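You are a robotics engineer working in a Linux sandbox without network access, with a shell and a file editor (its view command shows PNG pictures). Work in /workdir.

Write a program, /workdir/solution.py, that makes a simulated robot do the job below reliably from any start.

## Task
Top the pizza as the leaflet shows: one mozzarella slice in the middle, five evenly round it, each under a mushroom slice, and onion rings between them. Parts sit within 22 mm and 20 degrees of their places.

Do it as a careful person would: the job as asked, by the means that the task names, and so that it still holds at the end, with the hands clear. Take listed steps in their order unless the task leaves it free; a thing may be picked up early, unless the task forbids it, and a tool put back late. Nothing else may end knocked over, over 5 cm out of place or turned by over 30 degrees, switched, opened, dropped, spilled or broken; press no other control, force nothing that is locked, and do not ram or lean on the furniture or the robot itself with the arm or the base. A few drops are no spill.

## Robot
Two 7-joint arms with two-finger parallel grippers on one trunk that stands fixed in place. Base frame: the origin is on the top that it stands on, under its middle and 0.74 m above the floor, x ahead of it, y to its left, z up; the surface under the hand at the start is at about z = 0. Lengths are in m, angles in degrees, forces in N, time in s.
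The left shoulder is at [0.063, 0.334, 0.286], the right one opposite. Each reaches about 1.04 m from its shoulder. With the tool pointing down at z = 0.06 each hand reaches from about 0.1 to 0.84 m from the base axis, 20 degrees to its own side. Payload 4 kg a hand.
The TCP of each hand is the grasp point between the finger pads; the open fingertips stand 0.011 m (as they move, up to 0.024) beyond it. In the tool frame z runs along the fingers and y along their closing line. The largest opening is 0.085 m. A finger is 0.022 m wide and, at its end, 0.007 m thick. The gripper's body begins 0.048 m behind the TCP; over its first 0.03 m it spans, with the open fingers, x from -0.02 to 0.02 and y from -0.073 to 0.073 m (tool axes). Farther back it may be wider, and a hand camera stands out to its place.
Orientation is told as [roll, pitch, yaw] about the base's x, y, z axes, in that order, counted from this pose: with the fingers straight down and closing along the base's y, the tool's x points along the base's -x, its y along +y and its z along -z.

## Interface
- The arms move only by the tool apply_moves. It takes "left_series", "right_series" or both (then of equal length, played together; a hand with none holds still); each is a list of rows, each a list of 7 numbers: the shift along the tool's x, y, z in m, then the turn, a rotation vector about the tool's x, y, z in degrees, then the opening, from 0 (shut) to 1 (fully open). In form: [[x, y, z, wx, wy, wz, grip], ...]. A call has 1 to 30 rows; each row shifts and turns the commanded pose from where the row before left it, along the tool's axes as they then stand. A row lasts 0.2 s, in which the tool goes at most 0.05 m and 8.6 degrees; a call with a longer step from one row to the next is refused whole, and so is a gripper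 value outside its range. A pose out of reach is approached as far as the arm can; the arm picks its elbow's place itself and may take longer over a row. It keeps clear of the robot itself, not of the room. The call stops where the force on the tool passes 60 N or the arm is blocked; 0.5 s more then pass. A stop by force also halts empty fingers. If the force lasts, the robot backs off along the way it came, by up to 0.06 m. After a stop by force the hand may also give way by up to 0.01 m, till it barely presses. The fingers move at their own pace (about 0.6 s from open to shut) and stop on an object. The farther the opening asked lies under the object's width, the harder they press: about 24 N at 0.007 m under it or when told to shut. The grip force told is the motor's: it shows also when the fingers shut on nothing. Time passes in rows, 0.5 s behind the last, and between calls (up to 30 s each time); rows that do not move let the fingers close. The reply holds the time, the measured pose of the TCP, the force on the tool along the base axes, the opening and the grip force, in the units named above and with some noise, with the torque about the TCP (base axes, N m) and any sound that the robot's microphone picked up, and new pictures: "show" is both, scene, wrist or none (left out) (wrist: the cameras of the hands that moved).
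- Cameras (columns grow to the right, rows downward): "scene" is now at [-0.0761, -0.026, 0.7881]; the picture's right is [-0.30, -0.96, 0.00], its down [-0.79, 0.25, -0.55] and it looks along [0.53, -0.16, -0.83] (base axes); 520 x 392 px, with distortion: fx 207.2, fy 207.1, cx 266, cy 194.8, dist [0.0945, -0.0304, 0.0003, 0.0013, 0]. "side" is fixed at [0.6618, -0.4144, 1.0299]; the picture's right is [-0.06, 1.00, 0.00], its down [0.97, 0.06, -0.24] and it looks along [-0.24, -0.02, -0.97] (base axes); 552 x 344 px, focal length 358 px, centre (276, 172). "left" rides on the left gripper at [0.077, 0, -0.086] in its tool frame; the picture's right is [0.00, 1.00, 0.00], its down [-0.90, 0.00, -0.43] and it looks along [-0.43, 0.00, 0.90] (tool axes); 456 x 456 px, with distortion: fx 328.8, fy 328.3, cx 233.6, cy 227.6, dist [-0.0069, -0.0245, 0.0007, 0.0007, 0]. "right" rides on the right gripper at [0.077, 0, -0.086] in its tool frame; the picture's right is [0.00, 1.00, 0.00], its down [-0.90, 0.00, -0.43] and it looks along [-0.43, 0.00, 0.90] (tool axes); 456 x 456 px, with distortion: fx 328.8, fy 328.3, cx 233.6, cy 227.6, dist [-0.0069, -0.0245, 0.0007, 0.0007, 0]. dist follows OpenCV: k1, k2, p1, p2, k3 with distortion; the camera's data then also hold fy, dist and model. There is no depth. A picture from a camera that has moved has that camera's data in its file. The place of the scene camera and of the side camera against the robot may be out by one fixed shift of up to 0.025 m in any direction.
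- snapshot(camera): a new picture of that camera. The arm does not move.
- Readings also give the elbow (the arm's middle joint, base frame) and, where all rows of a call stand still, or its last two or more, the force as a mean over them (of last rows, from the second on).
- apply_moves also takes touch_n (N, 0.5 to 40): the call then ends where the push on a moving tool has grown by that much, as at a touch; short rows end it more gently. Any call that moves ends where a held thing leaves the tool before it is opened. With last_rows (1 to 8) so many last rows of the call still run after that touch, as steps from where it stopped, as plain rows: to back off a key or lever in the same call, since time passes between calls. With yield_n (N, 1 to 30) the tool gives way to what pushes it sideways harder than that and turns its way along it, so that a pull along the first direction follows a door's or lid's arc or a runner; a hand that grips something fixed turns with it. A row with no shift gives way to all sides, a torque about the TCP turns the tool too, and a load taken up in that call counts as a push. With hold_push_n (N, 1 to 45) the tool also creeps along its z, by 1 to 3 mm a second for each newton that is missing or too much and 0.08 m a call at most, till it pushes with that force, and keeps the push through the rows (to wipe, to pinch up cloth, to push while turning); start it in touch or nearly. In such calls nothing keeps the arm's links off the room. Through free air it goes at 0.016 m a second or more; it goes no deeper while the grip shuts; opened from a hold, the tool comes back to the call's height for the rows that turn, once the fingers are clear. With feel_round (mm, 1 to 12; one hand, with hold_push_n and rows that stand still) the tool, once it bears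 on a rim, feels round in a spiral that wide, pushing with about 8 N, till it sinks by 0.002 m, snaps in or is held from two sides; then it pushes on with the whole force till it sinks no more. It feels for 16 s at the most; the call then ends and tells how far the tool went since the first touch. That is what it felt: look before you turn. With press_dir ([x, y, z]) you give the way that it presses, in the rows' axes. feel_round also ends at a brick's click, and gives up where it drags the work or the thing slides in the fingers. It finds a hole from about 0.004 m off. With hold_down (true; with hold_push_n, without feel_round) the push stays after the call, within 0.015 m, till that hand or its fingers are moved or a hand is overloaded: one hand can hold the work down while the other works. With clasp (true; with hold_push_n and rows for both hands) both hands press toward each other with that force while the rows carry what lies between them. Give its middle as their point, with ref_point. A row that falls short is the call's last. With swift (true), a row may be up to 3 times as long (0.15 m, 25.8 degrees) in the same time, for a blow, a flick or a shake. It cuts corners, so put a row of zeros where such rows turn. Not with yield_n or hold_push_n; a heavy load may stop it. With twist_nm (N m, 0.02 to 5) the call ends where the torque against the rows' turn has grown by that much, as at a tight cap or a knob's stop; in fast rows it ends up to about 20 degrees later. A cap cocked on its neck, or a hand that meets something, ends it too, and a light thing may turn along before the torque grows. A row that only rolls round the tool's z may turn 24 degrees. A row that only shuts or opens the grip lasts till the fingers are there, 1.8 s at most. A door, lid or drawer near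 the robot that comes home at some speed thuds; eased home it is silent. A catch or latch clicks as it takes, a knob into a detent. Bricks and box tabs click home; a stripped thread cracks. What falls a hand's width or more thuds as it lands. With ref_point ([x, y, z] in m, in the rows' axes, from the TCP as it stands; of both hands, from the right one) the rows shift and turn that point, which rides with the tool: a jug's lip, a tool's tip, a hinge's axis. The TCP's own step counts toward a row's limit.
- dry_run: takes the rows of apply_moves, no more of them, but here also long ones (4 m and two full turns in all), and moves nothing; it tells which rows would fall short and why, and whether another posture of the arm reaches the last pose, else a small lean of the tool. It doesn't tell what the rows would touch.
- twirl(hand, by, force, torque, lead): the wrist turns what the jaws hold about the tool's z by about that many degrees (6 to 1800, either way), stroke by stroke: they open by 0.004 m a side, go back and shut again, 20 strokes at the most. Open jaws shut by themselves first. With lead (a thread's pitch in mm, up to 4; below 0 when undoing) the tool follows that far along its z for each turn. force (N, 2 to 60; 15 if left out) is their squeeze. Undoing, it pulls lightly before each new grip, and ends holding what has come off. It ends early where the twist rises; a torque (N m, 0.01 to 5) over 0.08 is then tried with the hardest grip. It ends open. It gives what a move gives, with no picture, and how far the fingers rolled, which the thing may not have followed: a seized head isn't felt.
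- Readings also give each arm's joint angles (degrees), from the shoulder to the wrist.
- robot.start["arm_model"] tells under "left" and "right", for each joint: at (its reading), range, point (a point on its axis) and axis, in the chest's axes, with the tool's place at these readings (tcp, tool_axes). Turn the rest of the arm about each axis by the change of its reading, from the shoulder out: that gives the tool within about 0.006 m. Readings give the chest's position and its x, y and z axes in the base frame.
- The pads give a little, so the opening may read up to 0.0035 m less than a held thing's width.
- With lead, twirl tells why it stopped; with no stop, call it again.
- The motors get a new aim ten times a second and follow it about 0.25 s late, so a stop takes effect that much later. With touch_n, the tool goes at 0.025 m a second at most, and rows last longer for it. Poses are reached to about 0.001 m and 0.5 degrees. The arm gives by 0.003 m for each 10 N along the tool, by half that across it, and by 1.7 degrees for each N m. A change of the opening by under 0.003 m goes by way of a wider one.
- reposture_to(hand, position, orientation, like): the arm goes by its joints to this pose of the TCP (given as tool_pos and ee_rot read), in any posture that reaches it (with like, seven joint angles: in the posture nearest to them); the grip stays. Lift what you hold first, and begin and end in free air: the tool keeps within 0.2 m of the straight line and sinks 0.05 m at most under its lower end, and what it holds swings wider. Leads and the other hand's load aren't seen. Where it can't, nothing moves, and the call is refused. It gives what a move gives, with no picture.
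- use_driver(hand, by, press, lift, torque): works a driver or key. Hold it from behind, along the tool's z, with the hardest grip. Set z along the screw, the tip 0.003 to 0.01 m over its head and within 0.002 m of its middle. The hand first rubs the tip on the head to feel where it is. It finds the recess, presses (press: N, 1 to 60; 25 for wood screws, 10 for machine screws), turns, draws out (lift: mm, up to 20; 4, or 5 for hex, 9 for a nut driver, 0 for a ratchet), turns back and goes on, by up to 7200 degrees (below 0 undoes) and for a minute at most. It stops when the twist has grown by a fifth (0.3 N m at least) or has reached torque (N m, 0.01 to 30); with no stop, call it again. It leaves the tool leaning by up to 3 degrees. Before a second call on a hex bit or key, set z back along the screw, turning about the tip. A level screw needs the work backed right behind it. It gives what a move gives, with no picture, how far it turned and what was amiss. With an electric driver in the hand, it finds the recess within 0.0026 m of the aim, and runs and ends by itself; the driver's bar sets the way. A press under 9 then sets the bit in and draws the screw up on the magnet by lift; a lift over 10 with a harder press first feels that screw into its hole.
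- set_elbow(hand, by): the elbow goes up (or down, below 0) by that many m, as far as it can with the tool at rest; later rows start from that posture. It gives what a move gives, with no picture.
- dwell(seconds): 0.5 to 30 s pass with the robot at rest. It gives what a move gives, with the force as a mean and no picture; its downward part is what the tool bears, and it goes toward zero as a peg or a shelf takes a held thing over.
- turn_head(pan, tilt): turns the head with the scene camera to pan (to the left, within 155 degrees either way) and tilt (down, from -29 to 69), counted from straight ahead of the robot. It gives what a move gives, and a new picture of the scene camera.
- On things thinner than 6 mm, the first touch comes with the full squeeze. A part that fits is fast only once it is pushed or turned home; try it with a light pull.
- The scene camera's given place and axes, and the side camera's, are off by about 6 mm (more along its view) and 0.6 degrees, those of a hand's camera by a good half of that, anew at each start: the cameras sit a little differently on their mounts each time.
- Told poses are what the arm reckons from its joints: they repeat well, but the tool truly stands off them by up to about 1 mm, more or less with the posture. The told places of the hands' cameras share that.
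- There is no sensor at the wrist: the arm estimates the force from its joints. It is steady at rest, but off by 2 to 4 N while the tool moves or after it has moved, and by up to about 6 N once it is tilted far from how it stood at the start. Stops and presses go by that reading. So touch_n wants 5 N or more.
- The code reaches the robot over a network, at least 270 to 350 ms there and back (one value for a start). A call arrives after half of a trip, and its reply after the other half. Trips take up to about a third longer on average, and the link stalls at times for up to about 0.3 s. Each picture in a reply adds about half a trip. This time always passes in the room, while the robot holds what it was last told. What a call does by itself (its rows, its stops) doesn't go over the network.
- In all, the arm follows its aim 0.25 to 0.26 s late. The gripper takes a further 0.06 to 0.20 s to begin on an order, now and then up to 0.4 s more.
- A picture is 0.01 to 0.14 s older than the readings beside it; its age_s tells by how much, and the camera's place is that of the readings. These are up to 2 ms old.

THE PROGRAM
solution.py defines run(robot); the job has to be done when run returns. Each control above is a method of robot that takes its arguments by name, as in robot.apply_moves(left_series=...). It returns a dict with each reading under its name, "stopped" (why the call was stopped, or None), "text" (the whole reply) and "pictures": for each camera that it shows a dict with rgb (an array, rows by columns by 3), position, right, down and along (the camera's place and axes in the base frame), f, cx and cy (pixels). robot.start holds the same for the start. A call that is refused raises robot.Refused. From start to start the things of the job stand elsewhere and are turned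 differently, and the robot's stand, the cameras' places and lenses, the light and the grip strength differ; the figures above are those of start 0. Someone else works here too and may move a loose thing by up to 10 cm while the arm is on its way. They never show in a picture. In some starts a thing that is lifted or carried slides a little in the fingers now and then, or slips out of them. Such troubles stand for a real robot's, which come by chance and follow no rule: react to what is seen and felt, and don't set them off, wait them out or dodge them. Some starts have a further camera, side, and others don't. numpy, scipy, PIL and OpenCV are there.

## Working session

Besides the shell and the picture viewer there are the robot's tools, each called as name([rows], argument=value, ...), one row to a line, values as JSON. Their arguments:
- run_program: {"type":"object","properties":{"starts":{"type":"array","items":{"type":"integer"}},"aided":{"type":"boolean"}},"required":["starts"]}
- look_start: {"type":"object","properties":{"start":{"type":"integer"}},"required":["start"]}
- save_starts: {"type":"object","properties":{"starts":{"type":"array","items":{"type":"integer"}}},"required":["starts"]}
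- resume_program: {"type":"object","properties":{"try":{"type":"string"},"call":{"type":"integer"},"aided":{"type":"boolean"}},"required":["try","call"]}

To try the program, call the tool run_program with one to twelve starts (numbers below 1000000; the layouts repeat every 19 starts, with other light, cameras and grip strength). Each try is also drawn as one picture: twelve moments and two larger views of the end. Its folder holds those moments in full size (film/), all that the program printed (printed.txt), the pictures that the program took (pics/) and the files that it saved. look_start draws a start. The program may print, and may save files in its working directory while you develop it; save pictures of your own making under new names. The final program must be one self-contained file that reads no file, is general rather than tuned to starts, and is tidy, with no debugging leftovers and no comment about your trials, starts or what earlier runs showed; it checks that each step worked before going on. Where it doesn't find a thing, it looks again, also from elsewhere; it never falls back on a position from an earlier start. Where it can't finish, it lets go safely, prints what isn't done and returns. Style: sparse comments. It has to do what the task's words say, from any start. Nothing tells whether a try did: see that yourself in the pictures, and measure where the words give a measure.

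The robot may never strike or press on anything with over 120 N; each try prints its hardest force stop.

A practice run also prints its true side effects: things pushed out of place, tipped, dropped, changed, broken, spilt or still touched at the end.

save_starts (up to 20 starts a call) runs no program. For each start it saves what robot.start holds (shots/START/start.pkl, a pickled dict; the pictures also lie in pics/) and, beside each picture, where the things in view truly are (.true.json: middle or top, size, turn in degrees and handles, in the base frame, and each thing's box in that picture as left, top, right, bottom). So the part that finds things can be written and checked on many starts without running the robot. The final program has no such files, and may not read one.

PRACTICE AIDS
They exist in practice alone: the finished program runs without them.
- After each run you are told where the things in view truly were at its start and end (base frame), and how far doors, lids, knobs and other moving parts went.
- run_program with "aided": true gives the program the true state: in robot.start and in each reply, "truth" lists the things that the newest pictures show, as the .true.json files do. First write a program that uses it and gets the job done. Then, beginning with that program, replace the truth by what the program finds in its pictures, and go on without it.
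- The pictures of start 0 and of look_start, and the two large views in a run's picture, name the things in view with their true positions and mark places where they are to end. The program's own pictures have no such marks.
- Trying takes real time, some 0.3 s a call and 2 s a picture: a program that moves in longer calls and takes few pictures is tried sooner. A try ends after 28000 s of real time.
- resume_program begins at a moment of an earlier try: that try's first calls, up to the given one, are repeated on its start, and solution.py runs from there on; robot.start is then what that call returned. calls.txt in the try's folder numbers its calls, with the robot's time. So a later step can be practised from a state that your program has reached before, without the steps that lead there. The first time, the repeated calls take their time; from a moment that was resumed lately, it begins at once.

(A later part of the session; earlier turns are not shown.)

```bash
    return Part(part.kind, at_height(part.top, z), turn(UP * part.yaw), part.score)


def lowest(part):
    return part.top[2] - part.kind.thick * part.axes[2, 2] - part.kind.radius * np.sin(np.radians(part.tilt))


def in_tool(part, pose):
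    return part.moved(pose.axes.T, -pose.axes.T @ pose.position)


class Job:
    def __init__(self, robot):
        self.robot = robot
        self.hands = [Hand(robot, "left"), Hand(robot, "right")]
        self.hand = None
        self.parts = []
        self.held = None
        self.pizza = self.leaflet = None
        self.phase = 0.0
        self.scene_error = np.zeros(3)
        self.boards = {}

    # ------------------------------------------------------------ the room

    def other(self, hand):
        return self.hands[hand is self.hands[0]]

    def room(self, hand, pose, other=None):
        """The arm's least distance from the leaflet, the wall behind it, the head's mast and the other arm."""
        balls = hand.balls(pose, (0, -18, 18))
        centres, radii = balls[:, :3], balls[:, 3]
        local = (centres - self.leaflet.foot) @ turn(UP * self.leaflet.facing)
        sin, cos = np.sin(np.radians(LEAFLET_SLOPE)), np.cos(np.radians(LEAFLET_SLOPE))
        outside = np.c_[local[:, 2] * cos - local[:, 0] * sin, np.abs(local[:, 1]) - LEAFLET_W / 2]
        leaflet = np.maximum(np.linalg.norm(np.maximum(outside, 0), axis=1), local[:, 2] - LEAFLET_H * sin)
        wall = 0.22 - local[:, 0]
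        mast = np.hypot(centres[:, 0] + 0.07 * centres[:, 2], centres[:, 1]) - 0.035
        gap = (np.minimum(np.minimum(leaflet, wall), mast) - radii).min()
        if other is not None:
            gap = min(gap, (np.linalg.norm(centres[:, None] - other[:, :3], axis=2) - radii[:, None] - other[:, 3]).min())
        return float(gap)

    def resting_balls(self, hand):
        idle = self.other(hand)
        return idle.balls(idle.rest)

    def room_along(self, hand, poses):
        other = self.resting_balls(hand)
        return min(self.room(hand, pose, other) for pose in poses[::-2])

    def choose_rest(self, hand):
        """A place to wait, far from the work and reached without touching anything."""
        work = np.array([self.pizza, *self.boards.values()])
        choices = []
        for azimuth in range(-110, 111, 10):
            for radius, z in ((0.32, 0.32), (0.24, 0.40)):
                pose = hand.upright(at_height(hand.shoulder + radius * unit(azimuth), z), 0.0)
                away = np.linalg.norm(pose.position[:2] - work[:, :2], axis=1).min()
                choices.append((min(away, 0.42) + z / 10 - abs(azimuth) / 4000, pose))
        choices = [pose for _, pose in sorted(choices, key=lambda c: -c[0])]
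        for margin in (0.035, 0.015):
            for pose in choices:
                if min(self.room(hand, hand.upright(pose.position, t)) for t in range(-180, 180, 45)) < margin:
                    continue
                way = hand.path(hand.aim, hand.upright(pose.position, hand.aim.twist), pace=0.08)
                if min(self.room(hand, p) for p in way) > min(margin, self.room(hand, hand.aim) - 0.005):
                    return pose
        raise Stuck("no room for the %s arm" % hand.side)

    def park(self, hand):
        above = hand.aim.raised(max(0.0, 0.2 - hand.aim.position[2]))
        above = hand.in_reach(above, above.position)[0] or above
        hand.go(above, hand.upright(hand.rest.position, hand.aim.twist), hand.rest, pace=0.048)
        hand.lift_elbow()

    def use(self, hand):
        if self.hand is not None and self.hand is not hand:
            self.park(self.hand)
        self.hand = hand

    def route(self, hand, start, goal, over=0.09):
        """Stops that lead an empty hand to the goal, the lowest way that is clear."""
        best = None
        for z, first in ((over, False), (0.18, False), (0.18, True), (0.26, True)):
            ends = [pose.raised(max(0.0, z - pose.position[2])) for pose in (start, goal)]
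            ends = [hand.in_reach(pose, pose.position)[0] or pose for pose in ends]
            stops = [ends[0]] * int(start.position[2] < z)
            if first:
                middle = (ends[0].position + ends[1].position) / 2 - 0.08 * unit(self.leaflet.facing)
                middle = hand.upright(at_height(middle, z), goal.twist)
                stops.append(hand.in_reach(middle, middle.position)[0] or middle)
            stops += [ends[1]] * int(goal.position[2] < z) + [goal]
            gap = self.room_along(hand, hand.path(start, *stops, pace=0.06))
            if best is None or gap > best[0] + 0.003:
                best = gap, stops
            if gap > min(0.02, self.room_along(hand, [start]) - 0.003, self.room_along(hand, [goal]) - 0.003):
                break
        return best

    def travel(self, hand, goal, **options):
        self.use(hand)
        gap, stops = self.route(hand, hand.aim, goal)
        return gap > 0 and hand.go(*stops, pace=0.048, **options)

    # ------------------------------------------------------------ looking

    def scene_views(self):
        yield View(self.robot.start["pictures"]["scene"])
        for pan in (0, -40, 40, -80, 80):
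            yield View(self.robot.turn_head(pan=pan, tilt=58)["pictures"]["scene"])

    def find_workplace(self):
        for view in self.scene_views():
            pizza, share = find_pizza(view, [0.3, 0], 0.7, 0.004)
            if share > 0.45:
                leaflet, likeness = find_leaflet(view, pizza)
                if likeness > 0.05:
                    self.pizza, self.leaflet, self.phase = pizza, leaflet, leaflet.facing
                    self.find_boards(view)
                    return
        raise Stuck("the pizza and its leaflet were not found")

    def find_boards(self, view):
        """Rough places of the slices of cheese and of the green board."""
        step = 0.003
        points = grid(self.pizza - self.scene_error, 0.018, 0.55, step)
        rise = (points - self.leaflet.foot + self.scene_error) @ unit(self.leaflet.facing) < 0.15
        score = correlate(slopes(view, view.light, points, 0.08), CHEESE.edges, step) * rise
        spots = np.array([points[cell] for cell in peaks(score, max(0.15, 0.7 * score.max()), 0.04 / step, 8)])
        if len(spots):
            near = np.linalg.norm(spots[:, None] - spots, axis=2) < 0.21
            self.boards[CHEESE] = spots[near[near.sum(1).argmax()]].mean(0) + self.scene_error
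        red, inside = view.sample(view.red, points)
        green = cv2.morphologyEx(((red < -0.04) & inside).astype(np.uint8), cv2.MORPH_OPEN, np.ones((3, 3)))
        count, labels, stats, _ = cv2.connectedComponentsWithStats(green)
        if count > 1:
            spot = points[labels == 1 + stats[1:, cv2.CC_STAT_AREA].argmax()].mean(0) + self.scene_error
            self.boards[MUSHROOM] = self.boards[ONION] = spot

    def lookouts(self, spot, distance=LOOK_FROM, avoid=None):
        """Poses whose camera has the spot in the middle of its free view, the handiest first."""
        found = []
        for hand in self.hands:
            now = hand.aim.twist if hand is self.hand else 0.0
            for twist in {float(np.clip(now, -130, 130)), -120.0, -80.0, -40.0, 0.0, 40.0, 80.0, 120.0}:
                if avoid is not None and abs(twist - avoid) < 55:
                    continue
                pose, lean = hand.in_reach(hand.upright(spot + UP * distance, twist), spot)
                if pose is None:
                    continue
                gap = self.room(hand, pose, self.resting_balls(hand))
                if gap > 0.005:
                    found.append((lean / 6 + abs(twist - now) / 150 + 2.5 * (hand is not self.hand)
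                                  + max(0, 0.035 - gap) * 100, hand, pose))
        return [choice[1:] for choice in sorted(found, key=lambda choice: choice[0])]

    def look_at(self, spot, distance=LOOK_FROM, aside=False):
        avoid = self.hand.aim.twist if aside and self.hand else None
        for hand, pose in self.lookouts(spot, distance, avoid)[:4]:
            if self.travel(hand, pose, look=True, opening=max(hand.opening, 0.07)):
                return hand.view()
        return None

    def on_pizza(self, part):
        return apart(part.top, self.pizza) < PAN_R

    def usual_height(self, part):
        if not self.on_pizza(part):
            return BOARD_Z + part.kind.thick
        stacked = part.kind is not CHEESE and any(
            other.kind is CHEESE and apart(other.top, part.top) < 0.022 for other in self.parts)
        return SAUCE_Z + CHEESE.thick * stacked + part.kind.thick

    def note(self, view, centre, half, kinds=KINDS):
        """Brings the list of parts up to date with a view."""
        for kind in kinds:
            seen = []
            for part in find_parts(view, kind, centre, 0.023, half):
                part.top = view.position + (part.top - view.position) * (
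                    (self.usual_height(part) - view.position[2]) / (part.top[2] - view.position[2]))
                part = fit(part, [view])
                known = any(other.kind is kind and apart(other.top, part.top) < 0.008 for other in self.parts)
                if part.score > SURE - 0.13 * known and not self.on_leaflet(part):
                    seen.append(part)
            for part in self.parts:
                if part.kind is kind and all(apart(part.top, new.top) > 0.02 for new in seen):
                    u, v, inside = view.project(part.top + kind.radius * unit(np.arange(0.0, 360, 90)))
                    in_view = inside.all() and v.max() < 275 and np.abs(part.top - centre)[:2].max() < half
                    covered = kind is CHEESE and any(
                        other.kind is not CHEESE and apart(other.top, part.top) < 0.03 for other in self.parts)
                    if covered or not in_view:
                        seen.append(part)
            self.parts = [part for part in self.parts if part.kind is not kind] + seen
            LOG("  ", kind.name, [(*(p.top * 1000).round().astype(int).tolist(), round(p.yaw), round(p.score, 2)) for p in seen if np.abs(p.top - centre)[:2].max() < half])  # DEV

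    def on_leaflet(self, part):
        local = (part.top - self.leaflet.foot) @ turn(UP * self.leaflet.facing)
        return local[0] > 0.02 and abs(local[1]) < LEAFLET_W / 2

    def survey(self, spot, aside=False):
        spot = at_height(spot, 0.02)
        view = self.look_at(spot, LOOK_FROM + 0.02, aside)
        if view is None:
            return
        self.note(view, spot, 0.17)
        near = [part for part in self.parts if apart(part.top, spot) < 0.16]
        if near and not self.hand.calibrated:
            self.calibrate(view, near)

    def calibrate(self, first, parts):
        hand, views = self.hand, [first]
        spot = min((part.top for part in parts), key=lambda top: sum(apart(top, p.top) for p in parts))
        start = hand.aim.twist
        way = -1 if start > 0 else 1
        for by, distance in ((60, 0.11), (130, 0.15)):
            poses = [pose for owner, pose in self.lookouts(spot, distance) if owner is hand]
            if poses and self.travel(hand, min(poses, key=lambda p: abs(p.twist - start - way * by)), look=True):
                views.append(hand.view())
        sightings = [{} for _ in parts]
        for i, view in enumerate(views):
            for kind in {part.kind for part in parts}:
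                for new in find_parts(view, kind, spot, BOARD_Z + kind.thick, 0.16, 0.85):
                    for seen, part in zip(sightings, parts):
                        if part.kind is kind and not self.on_pizza(part) and apart(part.top, new.top) < 0.02:
                            seen[i] = new.top
        sightings = [seen for seen in sightings if len(seen) > 1]
        if len(sightings) >= 2:
            hand.calibrate(views, sightings)
        for view in views:
            view.position, view.axes = view.pose(hand.mount)
        self.note(first, at_height(spot, 0.02), 0.2)

    def check_pizza(self, aside=False):
        """Looks at the pizza from above and follows it if it has been moved."""
        spots = [self.pizza]
        for attempt in range(7):
            spot = spots[-1]
            view = self.look_at(spot, LOOK_FROM + 0.03 * min(attempt, 3), aside or attempt > 3)
            if view is not None:
                centre, share = find_pizza(view, spot, 0.16)
                LOG("pizza", (centre * 1000).round(1), "share %.2f" % share)  # DEV
                if share > 0.5 and apart(centre, spot) < 0.03:
                    self.follow_pizza(centre)
                    self.note(view, centre, PAN_R)
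                    return
                if share > 0.2:
                    spots.append(centre)
                    continue
            scene = View(self.robot.snapshot(camera="scene")["pictures"]["scene"])
            centre, share = find_pizza(scene, self.pizza, 0.35, 0.004)
            if share > 0.3:
                spots.append(centre + self.scene_error)
        raise Stuck("the pizza was lost from sight")

    def follow_pizza(self, centre):
        if apart(centre, self.pizza) > 0.008:
            for part in filter(self.on_pizza, self.parts):
                part.top = part.top + centre - self.pizza
        self.pizza = centre

    def pizza_unmoved(self, view):
        offset, clear = sauce_edge(view, self.pizza, 0.02)
        near = clear & (np.abs(offset) < 0.008)
        LOG("   sauce edge", int(near.sum()), "of", int(clear.sum()))  # DEV
        return near.sum() >= max(14, 0.7 * clear.sum())

    # ------------------------------------------------------------ planning

    def target(self, slot):
        top = self.pizza + slot.radius * unit(self.phase + slot.angle)
        return Part(slot.kind, at_height(top, slot.support + slot.kind.thick), turn(UP * (self.phase + slot.yaw)))

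    def filling(self, slot):
        goal = self.target(slot)
        for part in self.parts:
            if (part.kind is slot.kind and apart(part.top, goal.top) < 0.011 and abs(part.top[2] - goal.top[2]) < 0.005
                    and (slot.kind is not MUSHROOM or abs(wrap(part.yaw - goal.yaw)) < 10)):
                return part
        return None

    def open_slots(self):
        empty = [slot for slot in SLOTS if self.filling(slot) is None]
        return [slot for slot in empty if slot.step == empty[0].step]

    def loose(self, kind):
        placed = [self.filling(slot) for slot in SLOTS]
        return [part for part in self.parts if part.kind is kind and part not in placed]

    def finger_room(self, pose, part):
        """Free distance beside fingers that touch the part."""
        tips = fingertips(pose.position, pose.axes, 2 * part.kind.radius)
        gap = 0.03
        for other in self.parts:
            if other is not part and other.top[2] > tips[:, 2].min():
                gap = min(gap, np.linalg.norm((tips - other.top)[:, :2], axis=1).min() - other.kind.radius)
        out = np.linalg.norm((tips - self.pizza)[:, :2], axis=1)
        if tips[:, 2].min() < CRUST_Z:
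            gap = min(gap, max(np.min(np.maximum(SAUCE_R + 0.008 - out, out - PAN_R)), 0.001))
        return float(gap)

    def grasp(self, hand, part, angle, near=0.0):
        """The pose that grips the part across the given angle of its own, and the lean that this takes."""
        kind = part.kind
        axes = part.axes @ turn(UP * angle) @ TOOL_DOWN
        tip = part.top - part.axes[:, 2] * (kind.thick - kind.tip_gap)
        pose, lean = hand.in_reach(hand.wound(tip - axes[:, 2] * tip_length(2 * kind.radius), axes, near), tip)
        if pose is None:
            return None, lean
        depth = ((fingertips(pose.position, pose.axes, 2 * kind.radius) - tip) @ part.axes[:, 2]).min()
        return pose.raised(max(0.0, -depth - 0.0005)), lean

    def setdown(self, hand, held, goal, near=0.0):
        """The pose that leaves a held part (given in the tool's axes) just over its goal."""
        axes = goal.axes @ held.axes.T
        pose, lean = hand.in_reach(hand.wound(goal.top - axes @ held.top, axes, near), goal.top)
        if pose is None:
            return None, lean
        support = goal.top[2] - goal.kind.thick
        low = min(lowest(held.moved(pose.axes, pose.position)),
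                  fingertips(pose.position, pose.axes, 2 * goal.kind.radius + 0.006)[:, 2].min() - 0.001)
        return pose.raised(support + 0.0007 - low), lean

    def strain(self, hand, pose, part):
        """What speaks against working on the part in this pose."""
        gap, beside = self.room(hand, pose, self.resting_balls(hand)), self.finger_room(pose, part)
        if gap < 0.004:
            return np.inf
        return (max(0, 0.035 - gap) * 150 + max(0, 0.012 - beside) * 300 + max(0, 0.004 - beside) * 3000
                + (abs(pose.twist) / 150) ** 2 + (max(0, abs(pose.twist) - 145) / 12) ** 2)

    def plans(self, parts, slots):
        found = []
        for hand in self.hands:
            for part in parts:
                angles = (-90, 90) if part.kind is MUSHROOM else range(0, 360, 15)
                picks = []
                for angle in angles:
                    pick, lean = self.grasp(hand, part, angle)
                    askew = 90 if pick is None else abs(np.degrees(np.arcsin(pick.axes[:, 1] @ part.axes[:, 2])))
                    if lean < 22 and askew < 7:
                        picks.append((self.strain(hand, pick, part) + lean / 3 + askew ** 2 / 2, pick))
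                picks = [choice for choice in picks if choice[0] < np.inf]
                known, self.parts = self.parts, [other for other in self.parts if other is not part]
                for slot in slots:
                    goal = self.target(slot)
                    if part.kind is ONION:
                        pairs = [(cost, pick, angle) for cost, pick in sorted(picks, key=lambda c: c[0])[:4]
                                 for angle in (-90, 90, -75, 105, 75, -105)]
                    else:
                        pairs = [(cost, pick, None) for cost, pick in picks]
                    for cost, pick, angle in pairs:
                        held = in_tool(part, pick)
                        if angle is not None:
                            goal.axes = turn(UP * (self.phase + slot.angle + angle + bearing(held.axes[0] * [-1, -1, 0]) * -1))
                        place, lean = self.setdown(hand, held, goal)
                        if lean < 30:
                            total = (cost + self.strain(hand, place, goal) + lean / 5 + (lean / 12) ** 2
                                     + abs(place.twist - pick.twist) / 100 + 1.5 * (hand is not self.hand))
                            if total < np.inf:
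                                found.append(Plan(total, hand, part, slot, pick, place))
                self.parts = known
        return sorted(found, key=lambda plan: plan.cost)

    def choose(self, parts, slots):
        """The best plan that the arm can follow; pairs that leave nothing awkward for later go first."""
        plans = self.plans(parts, slots)
        table = np.full((len(parts), len(slots)), 100.0)
        for plan in plans[::-1]:
            table[parts.index(plan.part), slots.index(plan.slot)] = min(plan.cost, 99)
        pairs = set(zip(*linear_sum_assignment(table)))
        plans.sort(key=lambda p: p.cost + 3 * ((parts.index(p.part), slots.index(p.slot)) not in pairs))
        refused = []
        for plan in plans:
            hand = plan.hand
            if len(refused) > 14:
                break
            if any(old.hand is hand and old.part is plan.part and abs(old.pick.twist - plan.pick.twist) < 25
                   and old.slot is plan.slot for old in refused):
                continue
            carry = hand.path(plan.pick, *self.carry_stops(hand, plan.pick, plan.place, in_tool(plan.part, plan.pick)), plan.place)
            gap, stops = self.route(hand, hand.aim, plan.pick)
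            if min(gap, self.room_along(hand, carry)) > 0.003:
                self.use(hand)
                if hand.can_follow(hand.path(hand.aim, *stops) + carry):
                    return plan
            refused.append(plan)
        return None

    def carry_stops(self, hand, start, end, held):
        """Carries low, just over the things that lie about."""
        clear = max([BOARD_Z + CHEESE.thick] + [part.top[2] for part in self.parts]) + 0.013
        stops = [pose.raised(max(0.012, clear - lowest(held.moved(pose.axes, pose.position)))) for pose in (start, end)]
        return [hand.in_reach(pose, pose.position)[0] or pose for pose in stops]

    # ------------------------------------------------------------ handling

    def sight(self, view, part, reach):
        """The part as the view shows it near where it was, or None."""
        again = fit(part, [view])
        if again.score < 0.8:
            near = [p for p in find_parts(view, part.kind, part.top, part.top[2], reach) if apart(p.top, part.top) < reach]
            again = max([again] + near, key=lambda p: p.score)
        return again if again.score > 0.6 else None

    def pick(self, plan):
        hand, part, pose = plan.hand, plan.part, plan.pick
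        kind = part.kind
        angle = bearing(-(part.axes.T @ pose.axes)[:, 0])
        opening = float(np.clip(2 * kind.radius + self.finger_room(pose, part), 2 * kind.radius + 0.007, kind.wide))
        for attempt in range(4):
            hover = pose.raised(kind.thick + 0.009)
            if not (hand.go(hover, pace=0.02, look=True) if attempt else self.travel(hand, hover, look=True, opening=opening)):
                return False
            view = hand.view()
            seen = self.sight(view, part, 0.02)
            self.parts.remove(part)
            if seen is None:
                print("the %s is no longer where it was" % kind.name)
                self.survey(part.top)
                return False
            free = fit(seen, [view], 0.01, 10)  # DEV
            LOG("   hover", ((seen.top - part.top) * 1000).round(1), "%.1f" % wrap(seen.yaw - part.yaw), "score %.2f" % seen.score, "free dz %.1f tilt %.1f" % (1000 * (free.top[2] - seen.top[2]), free.tilt))  # DEV
            if kind is not MUSHROOM:
                angle -= wrap(seen.yaw - part.yaw)
            shift, part = apart(seen.top, part.top), seen
            self.parts.append(part)
            pose = self.grasp(hand, part, angle, pose.twist)[0]
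            if pose is None:
                return False
            if shift < 0.004:
                break
        if not hand.go(pose.raised(kind.thick + 0.004), pose, pace=0.008):
            return False
        hand.set_fingers(kind.grip)
        LOG("   grip", hand.width, hand.squeeze)  # DEV
        if not hand.holds(kind):
            hand.set_fingers(opening)
            return False
        self.parts.remove(part)
        self.held = in_tool(part, hand.pose)
        self.held.top[1] = 0.0
        return True

    def place(self, plan):
        hand, slot, kind = plan.hand, plan.slot, plan.slot.kind
        pose = plan.place
        stops = self.carry_stops(hand, hand.aim, pose, self.held)
        for attempt in range(5):
            arrived = hand.go(*stops, pace=0.03, look=True)
            LOG("   carried", hand.width, hand.squeeze)  # DEV
            if not hand.holds(kind):
                return False
            view = hand.view()
            expected = self.held.moved(hand.pose.axes, hand.pose.position)
            seen = self.sight(view, expected, 0.025)
            if seen is not None:
                free = fit(seen, [view], 0.01, 15)  # DEV
                LOG("   in hand", (hand.pose.axes.T @ (seen.top - expected.top) * 1000).round(1), "%.1f" % wrap(seen.yaw - expected.yaw), "score %.2f" % seen.score, "free dz %.1f tilt %.1f sc %.2f" % (1000 * (free.top[2] - seen.top[2]), free.tilt, free.score))  # DEV
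                if kind is ONION:
                    seen.axes = expected.axes
                self.held = in_tool(seen, hand.pose)
            else:
                LOG("   in hand: NOT SEEN")  # DEV
            moved = False
            if arrived and not self.pizza_unmoved(view):
                moved = self.refind_pizza(hand)
            goal = self.target(slot)
            if kind is ONION:
                goal.axes = turn(UP * self.held.moved(pose.axes, pose.position).yaw)
            pose = self.setdown(hand, self.held, goal, pose.twist)[0]
            if pose is None:
                raise Stuck("the pizza is out of reach")
            stops = self.carry_stops(hand, pose, pose, self.held)[1:]
            if arrived and not moved and apart(pose.position, hand.aim.position) < 0.012:
                break
        hand.go(pose.raised(0.012), pose, pace=0.008)
        LOG("   set", hand.width, hand.squeeze)  # DEV
        landed = hand.holds(kind)
        hand.set_fingers(2 * kind.radius + 0.008)
        if landed:
            self.parts.append(goal)
        return landed

    def refind_pizza(self, hand):
        """Looks for the pizza from higher up with the part in the hand; tells whether it had moved."""
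        before = self.pizza
        above = hand.aim.raised(0.08)
        hand.go(hand.in_reach(above, above.position)[0] or above, pace=0.03, look=True)
        centre, share = find_pizza(hand.view(), self.pizza, 0.16)
        LOG("refind", (centre * 1000).round(1), "share %.2f" % share)  # DEV
        if share > 0.2:
            self.follow_pizza(centre)
        return apart(before, self.pizza) > 0.008

    def step_clear(self):
        hand = self.hand
        if hand is not None and hand.aim.position[2] < 0.07:
            above = hand.aim.raised(0.03)
            hand.go(above, pace=0.02)

    def search(self, kind):
        """Looks for parts of a kind: on their board, then all round the pizza."""
        spots = [self.boards[kind]] * 2 if kind in self.boards else []
        spots += [self.pizza + radius * unit(self.phase + a) for radius in (0.22, 0.4) for a in (90, -90, 135, -135, 180, 60, -60)]
        for i, spot in enumerate(spots):
            self.survey(spot, aside=i == 1)
            if self.loose(kind):
                return True
        return False

    def work(self):
        self.find_workplace()
        for hand in self.hands:
            hand.rest = self.choose_rest(hand)
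        for hand in self.hands:
            self.park(hand)
        if CHEESE in self.boards:
            self.survey(self.boards[CHEESE])
        rough = self.pizza
        self.check_pizza()
        if apart(rough, self.pizza) < 0.04:
            self.scene_error = at_height(self.pizza - rough, 0)
            self.leaflet.foot = self.leaflet.foot + self.scene_error
            self.boards = {kind: spot + self.scene_error for kind, spot in self.boards.items()}
        failures = 0
        for _ in range(60):
            slots = self.open_slots()
            if not slots:
                return
            kind = slots[0].kind
            if not self.loose(kind) and not self.search(kind):
                raise Stuck("no further %s was found" % kind.name)
            parts = self.loose(kind)
            plan = self.choose([part for part in parts if self.on_pizza(part)] or parts, slots)
            if plan is None:
                raise Stuck("no %s can be reached" % kind.name)
            LOG("PLAN", plan.hand.side, kind.name, (plan.part.top * 1000).round(), "slot", plan.slot.step, plan.slot.angle, "twist %.0f %.0f" % (plan.pick.twist, plan.place.twist), "lean %.1f %.1f" % (np.linalg.norm(lean_and_yaw(plan.pick.axes)[0]), np.linalg.norm(lean_and_yaw(plan.place.axes)[0])), "cost %.1f" % plan.cost)  # DEV
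            if not plan.hand.calibrated and not self.on_pizza(plan.part) and not getattr(plan.hand, "tried", False):
                plan.hand.tried = True
                self.survey(np.mean([part.top for part in parts], 0))
                continue
            if not self.pick(plan):
                failures += 1
                if failures > 8:
                    raise Stuck("the parts could not be gripped")
                continue
            if not self.place(plan):
                print("the %s slipped out of the fingers" % kind.name)
                spot = self.held.moved(plan.hand.pose.axes, plan.hand.pose.position).top
                plan.hand.set_fingers(kind.wide)
                self.survey(spot)
            self.held = None
            self.check_pizza()
            plan.hand.lift_elbow()


def run(robot):
    job = Job(robot)
    try:
        job.work()
        print("The pizza is topped.")
    except Stuck as reason:
        print("Not finished:", reason)
    finally:  # DEV
        FINISH(job)  # DEV
    if job.hand is not None:
        job.park(job.hand)
E
cat > src/dev.py <<'E'


_LOG = open("log.txt", "w")
_KEPT = []


def LOG(*a):
    print(*a, file=_LOG, flush=True)


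def KEEP(hand, picture):
    _KEPT.append(dict(picture, tool=(hand.pose.position, hand.pose.axes), mount=hand.mount.copy(), side=hand.side, width=hand.width))
    LOG("PIC", len(_KEPT) - 1)


def FINISH(job):
    import pickle
    pickle.dump(_KEPT, open("kept.pkl", "wb"))


_print = print


def print(*a, **k):
    _print(*a, **k)
    if "file" not in k:
        _print(*a, file=_LOG, flush=True)
E
sed -i 's/from scipy.optimize import least_squares, minimize/from scipy.optimize import least_squares, linear_sum_assignment, minimize/; /^import copy$/d' src/a_head.py
cat > build.sh <<'E'
#!/bin/bash
cd /workdir
if [ "$1" = final ]; then cat src/a_head.py src/b_see.py src/c_hand.py src/d_job.py | grep -v '# DEV' > solution.py
else cat src/a_head.py src/b_see.py src/c_hand.py src/d_job.py src/dev.py > solution.py; fi
python3 -m py_compile solution.py && wc -l solution.py
E
chmod +x build.sh; ./build.sh
cat > dev/test_plan.py <<'E'
import pickle,json,time,sys,os
os.chdir('/tmp')
exec(open('/workdir/solution.py').read())
class Fake:
    class Refused(Exception): pass
    def __init__(s,d): s.start=d
    def dry_run(s,**k): return {'text':'ok'}
for s in map(int,sys.argv[1:]):
    d=pickle.load(open(f'/workdir/shots/{s}/start.pkl','rb'))
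    T=json.load(open(f'/workdir/shots/{s}/pics/000_scene.true.json'))['things']
    on=[np.array(t['centre']) for t in T if t['name'].startswith('onion')]
    T.append(dict(name='onion ring',centre=on[3]+on[1]-on[0],yaw=0))
    j=Job(Fake(d));t0=time.time();j.find_workplace()
    e=at_height(T[0]['centre']-j.pizza,0);j.pizza=j.pizza+e;j.leaflet.foot+=e
    for h in j.hands: h.rest=j.choose_rest(h)
    print(s,'tw',[round(h.aim.twist) for h in j.hands],'rest',[h.rest.position.round(2).tolist() for h in j.hands],'boards',[(b+e)[:2].round(2).tolist() for b in j.boards.values()][:2])
    for h in j.hands: h.aim=h.rest
    j.parts=[Part(k,at_height(t['centre'],BOARD_Z+k.thick),turn(UP*t['yaw'])) for k in KINDS for t in T if t['name']==k.name]
    def use(h):
        if j.hand and j.hand is not h: j.hand.aim=j.hand.rest
        j.hand=h
    j.use=use;out=[]
    while j.open_slots():
        sl=j.open_slots();p=j.choose(j.loose(sl[0].kind),sl)
        if p is None: out.append('NONE');break
        out.append('%s%.0f(%.0f,%.0f)'%(p.hand.side[0],p.cost,np.linalg.norm(lean_and_yaw(p.pick.axes)[0]),np.linalg.norm(lean_and_yaw(p.place.axes)[0])))
        if sl[0].kind is ONION: out[-1]+='a%.0f'%wrap(bearing(p.place.axes[:,1])-j.phase-p.slot.angle)
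        j.parts.remove(p.part);j.parts.append(j.target(p.slot));p.hand.aim=p.place.raised(0.15)
    print('   ',' '.join(out).replace('(0,0)',''),'%.0fs'%(time.time()-t0))
E
python3 dev/test_plan.py 0 6 13 9 11 16
```

```text
1209 solution.py
0 tw [-141, -152] rest [[0.27, 0.21, 0.4], [0.1, -0.57, 0.4]] boards [[0.3, -0.13], [0.67, -0.55]]
    r2 r1 r1 r2 r2(2,2) r3(4,4) r0 r0 r0 r1 r1 r2a0 r2a-180 r2a-180 r2(1,1)a-0 r4(5,5)a-180 5s
6 tw [-152, 170] rest [[0.02, 0.57, 0.4], [0.06, -0.57, 0.4]] boards [[0.35, 0.31], [0.36, -0.26]]
    l2 l1 l1 l2 r3 r3(2,2) r0 r0 r1 l2 l0 l2a-180 l2a0 l2a0 r3a0 r2a-180 5s
13 tw [-144, -145] rest [[0.27, 0.09, 0.32], [0.06, -0.58, 0.4]] boards [[0.14, -0.08], [0.56, -0.45]]
    r2 r2 r2 l3 r9(15,15) r8(5,5) r0 r0 r1 r1 r1(0,5) r2a0 r2a-180 r3(0,3)a180 r3a-0 r4(0,7)a0 4s
9 tw [-144, -144] rest [[0.25, 0.18, 0.4], [0.06, -0.57, 0.4]] boards [[0.19, -0.09], [0.59, -0.47]]
    r2 r1 r1 r2 r4(6,6) r6(11,11) r0 r0 r0 r1 r1 r2a0 r2a-180 r2a-180 r2a0 r2a-180 4s
11 tw [-142, -148] rest [[-0.02, 0.56, 0.4], [0.14, -0.56, 0.4]] boards [[0.25, -0.02], [0.66, -0.41]]
    r2 r1 r1 r1 r2 r2 r0 r0 r0 r1 r1 r2a0 r2a-180 r2a-180 r2a0 r2a-180 4s
16 tw [-168, 171] rest [[0.06, 0.66, 0.32], [0.06, -0.57, 0.4]] boards [[0.33, 0.31], [0.36, -0.26]]
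    l2 l1 l1 l2 r3 r2 r0 r1(2,2) r1 l2 l0 l2a0 l2a0 l2a-180 l3(3,3)a-180 r3a0 5s
```

```bash
cd /workdir && cat build.sh && cat src/a_head.py src/b_see.py
```

```text
#!/bin/bash
cd /workdir
if [ "$1" = final ]; then cat src/a_head.py src/b_see.py src/c_hand.py src/d_job.py | grep -v '# DEV' > solution.py
else cat src/a_head.py src/b_see.py src/c_hand.py src/d_job.py src/dev.py > solution.py; fi
python3 -m py_compile solution.py && wc -l solution.py
"""Top the pizza as its leaflet shows: mozzarella, then mushrooms, then onion rings."""
from dataclasses import dataclass

import cv2
import numpy as np
from scipy.ndimage import map_coordinates
from scipy.optimize import least_squares, linear_sum_assignment, minimize
from scipy.spatial.transform import Rotation

UP = np.array([0.0, 0.0, 1.0])
TOOL_DOWN = np.diag([-1.0, 1.0, -1.0])

# Sizes of the things, in m.
BOARD_Z, SAUCE_Z, CRUST_Z = 0.012, 0.010, 0.016
SAUCE_R, PAN_R = 0.122, 0.150
STACK_R, RING_R = 0.075, 0.096
LEAFLET_W, LEAFLET_H, LEAFLET_SLOPE = 0.42, 0.297, 60.0


def unit(degrees):
    a = np.radians(degrees)
    return np.stack([np.cos(a), np.sin(a), 0 * a], -1)


def bearing(v):
    return float(np.degrees(np.arctan2(v[1], v[0])))


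def wrap(degrees):
    return (degrees + 180) % 360 - 180


def turn(vector):
    return Rotation.from_rotvec(vector, degrees=True).as_matrix()


def turn_vector(matrix):
    return Rotation.from_matrix(matrix).as_rotvec(degrees=True)


def apart(a, b):
    return float(np.hypot(a[0] - b[0], a[1] - b[1]))


def at_height(p, z):
    return np.array([p[0], p[1], z])


# ---------------------------------------------------------------- shapes

def edge(points):
    """Middles and left normals of a line given in mm; the brighter side is on its left."""
    points = np.asarray(points, float) / 1000
    step = np.diff(points, axis=0)
    normals = np.c_[-step[:, 1], step[:, 0]] / np.linalg.norm(step, axis=1)[:, None]
    return np.c_[points[:-1] + step / 2, np.zeros(len(step)), normals, np.zeros(len(step))]


def arc(centre, a, b, start, end, count, lean=0):
    return (unit(np.linspace(start, end, count + 1)) * [a, b, 0] @ turn(UP * lean).T)[:, :2] + centre


def cheese_edges():
    a = np.linspace(0, 360, 73)
    r = 27 + 0.93 * unit(2 * a + 90)[:, 0] + 0.5 * unit(5 * a + 57)[:, 0]
    return edge(unit(a)[:, :2] * r[:, None])


def mushroom_edges():
    stem = [(-7, -9), (-7, -13), (-7, -17)], [(-5, -19.3), (0, -19.3), (5, -19.3)], [(7, -17), (7, -13), (7, -9)]
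    return np.vstack([edge(arc((0, -2.5), 20.5, 20, 5, 175, 26)),
                      edge(arc((-12.6, -3.5), 5.8, 3.1, 360, 0, 14, 25)),
                      edge(arc((12.6, -3.5), 5.8, 3.1, 360, 0, 14, -25)),
                      *map(edge, stem)])


def onion_edges():
    return np.vstack([edge(arc((0, 0), 18.3, 18.3, 0, 360, 40)), edge(arc((0, 0), 14.7, 14.7, 360, 0, 32))])


@dataclass(frozen=True, eq=False)
class Kind:
    name: str
    edges: np.ndarray
    radius: float
    thick: float
    turns: int        # templates tried in a search
    wide: float       # opening to come down round it
    grip: float       # opening asked to hold it
    tip_gap: float    # fingertips above its underside


# The mushroom is soft: its grip is firm enough to stall the fingers and too light to dent it.
CHEESE = Kind("mozzarella slice", cheese_edges(), 0.0275, 0.010, 1, 0.072, 0.0500, 0.0020)
MUSHROOM = Kind("mushroom slice", mushroom_edges(), 0.0228, 0.009, 30, 0.059, 0.0395, 0.0020)
ONION = Kind("onion ring", onion_edges(), 0.0200, 0.010, 1, 0.056, 0.0350, 0.0030)
KINDS = (CHEESE, MUSHROOM, ONION)


@dataclass(eq=False)
class Part:
    kind: Kind
    top: np.ndarray   # middle of the upper face
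    axes: np.ndarray
    score: float = 0.0

    @property
    def yaw(self):
        return bearing(self.axes[:, 0])

    @property
    def tilt(self):
        return float(np.degrees(np.arccos(np.clip(self.axes[2, 2], -1, 1))))

    def moved(self, rotation, shift):
        return Part(self.kind, rotation @ self.top + shift, rotation @ self.axes, self.score)


# ---------------------------------------------------------------- pictures

class View:
    def __init__(self, picture, tool_axes=np.eye(3), mount=np.zeros(6)):
        self.lens = picture
        self.tool_axes = tool_axes
        self.told = (np.array(picture["position"], float),
                     np.array([picture[k] for k in ("right", "down", "along")], float).T)
        self.position, self.axes = self.pose(mount)
        rgb = cv2.GaussianBlur(picture["rgb"].astype(np.float32), (0, 0), 0.7)
        r, g, b = cv2.split(rgb)
        self.light = np.log(0.25 * r + 0.35 * g + 0.4 * b + 20)
        self.red = (r - g) / (r + g + 30)
        self.pale = (b + 5) / (np.maximum(r, g) + 30)

    def pose(self, mount):
        """The camera's place and axes, corrected by its mount's shift (m) and turn (degrees)."""
        position, axes = self.told
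        return position + self.tool_axes @ mount[:3], turn(self.tool_axes @ mount[3:]) @ axes

    def project(self, points):
        c = (points - self.position) @ self.axes
        depth = np.maximum(c[..., 2], 1e-6)
        x, y = c[..., 0] / depth, c[..., 1] / depth
        r2 = x * x + y * y
        k1, k2, p1, p2, k3 = self.lens.get("dist", np.zeros(5))
        gain = 1 + r2 * (k1 + r2 * (k2 + r2 * k3))
        u = self.lens["f"] * (x * gain + 2 * p1 * x * y + p2 * (r2 + 2 * x * x)) + self.lens["cx"]
        v = self.lens.get("fy", self.lens["f"]) * (y * gain + p1 * (r2 + 2 * y * y) + 2 * p2 * x * y) + self.lens["cy"]
        rows, columns = self.light.shape
        return u, v, (r2 < 2.8) & (u > 1) & (v > 1) & (u < columns - 2) & (v < rows - 2)

    def sample(self, image, points):
        u, v, inside = self.project(points)
        return map_coordinates(image, [v * inside, u * inside], order=1), inside


def grid(centre, z, half, step):
    ticks = np.arange(-round(half / step), round(half / step) + 1) * step
    x, y = np.meshgrid(centre[0] + ticks, centre[1] + ticks)
    return np.dstack([x, y, np.full_like(x, z)])


def slopes(view, image, points, soft):
    """Directions in which a picture gets brighter, on a grid of points."""
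    flat, inside = view.sample(image, points)
    gy, gx = np.gradient(cv2.GaussianBlur(flat, (0, 0), 0.7))
    weight = cv2.erode(inside.astype(np.float32), np.ones((7, 7))) / (np.hypot(gx, gy) + soft)
    return np.dstack([gx * weight, gy * weight]).astype(np.float32)


def correlate(field, edges, step, yaw=0):
    rotation = turn(UP * yaw)
    points, normals = edges[:, :3] @ rotation.T / step, edges[:, 3:] @ rotation.T
    half = int(np.abs(points).max()) + 4
    kernel = np.zeros((2 * half + 1, 2 * half + 1, 2), np.float32)
    cells = np.rint(points).astype(int) + half
    np.add.at(kernel, (cells[:, 1], cells[:, 0]), normals[:, :2] / len(edges))
    padded = cv2.copyMakeBorder(field, half, half, half, half, cv2.BORDER_CONSTANT)
    return cv2.matchTemplate(padded, cv2.GaussianBlur(kernel, (0, 0), 0.8), cv2.TM_CCORR)


def peaks(score, least, spacing, most):
    score = score.copy()
    for _ in range(most):
        row, column = np.unravel_index(score.argmax(), score.shape)
        if score[row, column] < least:
            return
        yield row, column
        cv2.circle(score, (int(column), int(row)), int(spacing), -1.0, -1)


def nearest_edges(view, image, points, normals, reach):
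    """Per point: how far along its normal the picture rises most, and by how much per mm."""
    offsets = np.linspace(-reach, reach, 25)
    step = offsets[1] - offsets[0]
    profile, inside = view.sample(image, points[:, None] + offsets[:, None] * normals[:, None])
    rise = np.gradient(profile, axis=1) * 0.001 / step
    best = (rise * (1 - 0.4 * (offsets / reach) ** 2)).argmax(1)
    i, k = np.arange(len(points)), np.clip(best, 1, len(offsets) - 2)
    before, top, after = rise[i, k - 1], rise[i, k], rise[i, k + 1]
    fine = np.clip(0.5 * (after - before) / np.maximum(2 * top - before - after, 1e-6), -1, 1)
    return offsets[k] + fine * step, np.where(inside.all(1) & (best == k), top, 0)


def seen_edges(part, view):
    """The part's edges in its own axes; a slice of cheese shows its lower edge toward the camera."""
    points, normals = part.kind.edges[:, :3].copy(), part.kind.edges[:, 3:]
    if part.kind is CHEESE:
        camera = (view.position - part.top) @ part.axes
        points[:, 2] = np.where(((camera - points) * normals).sum(1) < 0, -CHEESE.thick, -0.0015)
    return points, normals


def agreement(part, view):
    """How well the picture's edges follow the part's, from -1 to 1."""
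    points, normals = seen_edges(part, view)
    points, normals = part.top + points @ part.axes.T, normals @ part.axes.T
    step = max(0.0006, np.linalg.norm(view.position - part.top) / view.lens["f"])
    rises = []
    for way in (normals, np.cross(normals, part.axes[:, 2])):
        ahead, inside = view.sample(view.light, points + step * way)
        behind, also = view.sample(view.light, points - step * way)
        rises.append((ahead - behind) * inside * also)
    return float(np.mean(rises[0] / (np.hypot(*rises) + 0.03)))


def fit(part, views, height=0.0001, tilt=0.01):
    """Draws the part onto its edges in the views; height (m) and tilt (degrees) say how far these may give."""
    def posed(q):
        return Part(part.kind, part.top + q[:3] / 1000, turn([q[3], q[4], 0]) @ turn(UP * q[5]) @ part.axes)

    def misfit(q):
        trial = posed(q)
        out = [[q[2] / (1000 * height), q[3] / tilt, q[4] / tilt, q[5] / 40, q[0] / 30, q[1] / 30]]
        for view, points, normals, rays, weight in found:
            camera, ways = (view.position - trial.top) @ trial.axes, rays @ trial.axes
            hits = camera + ways * ((points[:, 2] - camera[2]) / ways[:, 2])[:, None]
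            error = ((hits - points) * normals).sum(1) / 0.0004
            out.append(weight * error / (1 + error ** 2) ** 0.25)
        return np.concatenate(out)

    q = np.zeros(6)
    for reach in (0.0035, 0.0025, 0.0018):
        now, found = posed(q), []
        for view in views:
            points, normals = seen_edges(now, view)
            places, ways = now.top + points @ now.axes.T, normals @ now.axes.T
            offset, rise = nearest_edges(view, view.light, places, ways, reach)
            found.append((view, points, normals, places + offset[:, None] * ways - view.position,
                          np.clip(rise / 0.1, 0, 1)))
        q = least_squares(misfit, q, method="lm", max_nfev=80, xtol=1e-4, ftol=1e-4).x
    result = posed(q)
    result.score = float(np.mean([agreement(result, view) for view in views]))
    return result


def with_turn(part, views):
    """Finds how a slice of cheese is turned from the slight waves of its outline."""
    angles, radii, weights = [], [], []
    for view in views:
        points, normals = seen_edges(part, view)
        ways = normals @ part.axes.T
        offset, rise = nearest_edges(view, view.light, part.top + points @ part.axes.T, ways, 0.003)
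        angles.append(np.degrees(np.arctan2(points[:, 1], points[:, 0])))
        radii.append(np.hypot(points[:, 0], points[:, 1]) - offset)
        weights.append(np.clip(rise / 0.1, 0, 1))
    a, r, w = map(np.concatenate, (angles, radii, weights))
    basis = np.c_[np.ones_like(a), unit(a)[:, :2]] * w[:, None]
    model = np.hypot(*CHEESE.edges[:, :2].T)
    model_angles = np.degrees(np.arctan2(CHEESE.edges[:, 1], CHEESE.edges[:, 0]))
    yaws = np.arange(0, 360, 3)
    rest = w[:, None] * (r[:, None] - np.interp(a[:, None] - yaws, model_angles, model, period=360))
    rest -= basis @ np.linalg.lstsq(basis, rest, rcond=None)[0]
    best = yaws[np.minimum(np.abs(rest), 0.001).sum(0).argmin()]
    return fit(Part(CHEESE, part.top, part.axes @ turn(UP * best)), views)


def find_parts(view, kind, centre, z, half, least=0.5):
    """Parts of a kind that lie about level, their tops near height z, within half of centre."""
    step = 0.0012
    points = grid(centre, z - (0.004 if kind is CHEESE else 0), half + 0.032, step)
    field = slopes(view, view.light, points, 0.025)
    yaws = np.arange(kind.turns) * 360 / kind.turns
    scores = np.array([correlate(field, kind.edges, step, yaw) for yaw in yaws])
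    parts = []
    for row, column in peaks(scores.max(0), 0.25, 0.018 / step, 12):
        part = Part(kind, at_height(points[row, column], z), turn(UP * yaws[scores[:, row, column].argmax()]))
        part = fit(part, [view])
        if kind is CHEESE and part.score > 0.3:
            part = with_turn(part, [view])
        if part.score >= least and all(apart(part.top, other.top) > 0.015 for other in parts):
            parts.append(part)
    return parts


SAUCE_EDGE = edge(arc((0, 0), SAUCE_R * 1000, SAUCE_R * 1000, 0, 360, 180))


def sauce_edge(view, centre, reach):
    """Outward offsets of the sauce's edge from where it should be, and where that edge is clear."""
    points, inward = at_height(centre, SAUCE_Z + 0.001) + SAUCE_EDGE[:, :3], SAUCE_EDGE[:, 3:]
    offset, rise = nearest_edges(view, view.red, points, inward, reach)
    places = points + offset[:, None] * inward
    brighter = view.sample(view.light, places - 0.005 * inward)[0] - view.sample(view.light, places + 0.005 * inward)[0]
    return -offset, (rise > 0.02) & (brighter > 0.1)


def find_pizza(view, near, half, step=0.003):
    """The pizza's middle and the share of the sauce's edge that was seen."""
    points = grid(near, SAUCE_Z, half + SAUCE_R, step)
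    score = correlate(slopes(view, view.red, points, 0.03), SAUCE_EDGE, step)
    centre = points[np.unravel_index(score.argmax(), score.shape)]
    outward = -SAUCE_EDGE[:, 3:5]
    for reach in (0.012, 0.008):
        offset, clear = sauce_edge(view, centre, reach)
        if clear.sum() < 20:
            return centre, 0.0
        shift = least_squares(lambda q: (outward @ q[:2] + q[2] - offset)[clear], np.zeros(3),
                              loss="soft_l1", f_scale=0.002).x
        centre = centre + [shift[0], shift[1], 0]
    return centre, float(np.mean(clear & (np.abs(outward @ shift[:2] + shift[2] - offset) < 0.005)))


@dataclass
class Leaflet:
    foot: np.ndarray  # middle of its lower edge
    facing: float     # the way that its reader looks, in degrees

    def points(self, right, up):
        rise = unit(self.facing) * np.cos(np.radians(LEAFLET_SLOPE)) + UP * np.sin(np.radians(LEAFLET_SLOPE))
        return self.foot + np.multiply.outer(right, unit(self.facing - 90)) + np.multiply.outer(up, rise)


def find_leaflet(view, pizza):
    """Fits the leaflet by its red drawings and by its lower border against the table."""
    drawings = np.array([(-0.150, 0.172), (-0.049, 0.172), (0.052, 0.172), (0.151, 0.172),
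                         (-0.150, 0.050), (-0.024, 0.066), (0.127, 0.060)])
    spots = (drawings[:, None] + 0.022 * unit(np.arange(0, 360, 60))[:, :2]).reshape(-1, 2)
    w, along, up = LEAFLET_W / 2, np.linspace(-0.19, 0.19, 24), np.linspace(0.01, 0.12, 6)

    def border(inset):
        return np.vstack([np.c_[along, 0 * along + inset], np.c_[0 * up + w - inset, up], np.c_[0 * up - w + inset, up]])

    marks = [spots, border(0.006), border(-0.008), np.c_[along, 0 * along + 0.122]]
    cuts = np.cumsum([len(m) for m in marks])[:-1]
    marks = np.vstack(marks)

    def leaflet(q):
        return Leaflet(at_height(pizza, 0) + unit(q[0]) * q[1] / 100 + unit(q[0] - 90) * q[2] / 100, q[0])

    def likeness(points):
        red, inside = view.sample(view.red, points)
        red = np.split(np.clip(red, 0, 0.3) * inside, cuts, -1)
        pale = np.split(view.sample(view.pale, points)[0] * inside, cuts, -1)
        return np.minimum(red[0].mean(-1) - (red[1].mean(-1) + red[3].mean(-1)) / 2, 0.2), (pale[1] - pale[2]).mean(-1)

    places = np.array([(d, s) for d in np.arange(15, 32) for s in np.arange(-14, 15, 2)], float)
    tries = []
    for facing in np.arange(0.0, 360, 3):
        shifts = (places[:, :1] * unit(facing) + places[:, 1:] * unit(facing - 90)) / 100
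        score = sum(likeness(leaflet([facing, 0, 0]).points(*marks.T) + shifts[:, None]))
        tries.append((score.max(), facing, *places[score.argmax()]))
    start = np.array(max(tries)[1:])
    best = minimize(lambda q: -sum(likeness(leaflet(q).points(*marks.T))), start, method="Nelder-Mead",
                    options={"initial_simplex": np.vstack([start, start + np.eye(3)])}).x
    return leaflet(best), min(likeness(leaflet(best).points(*marks.T)))
```

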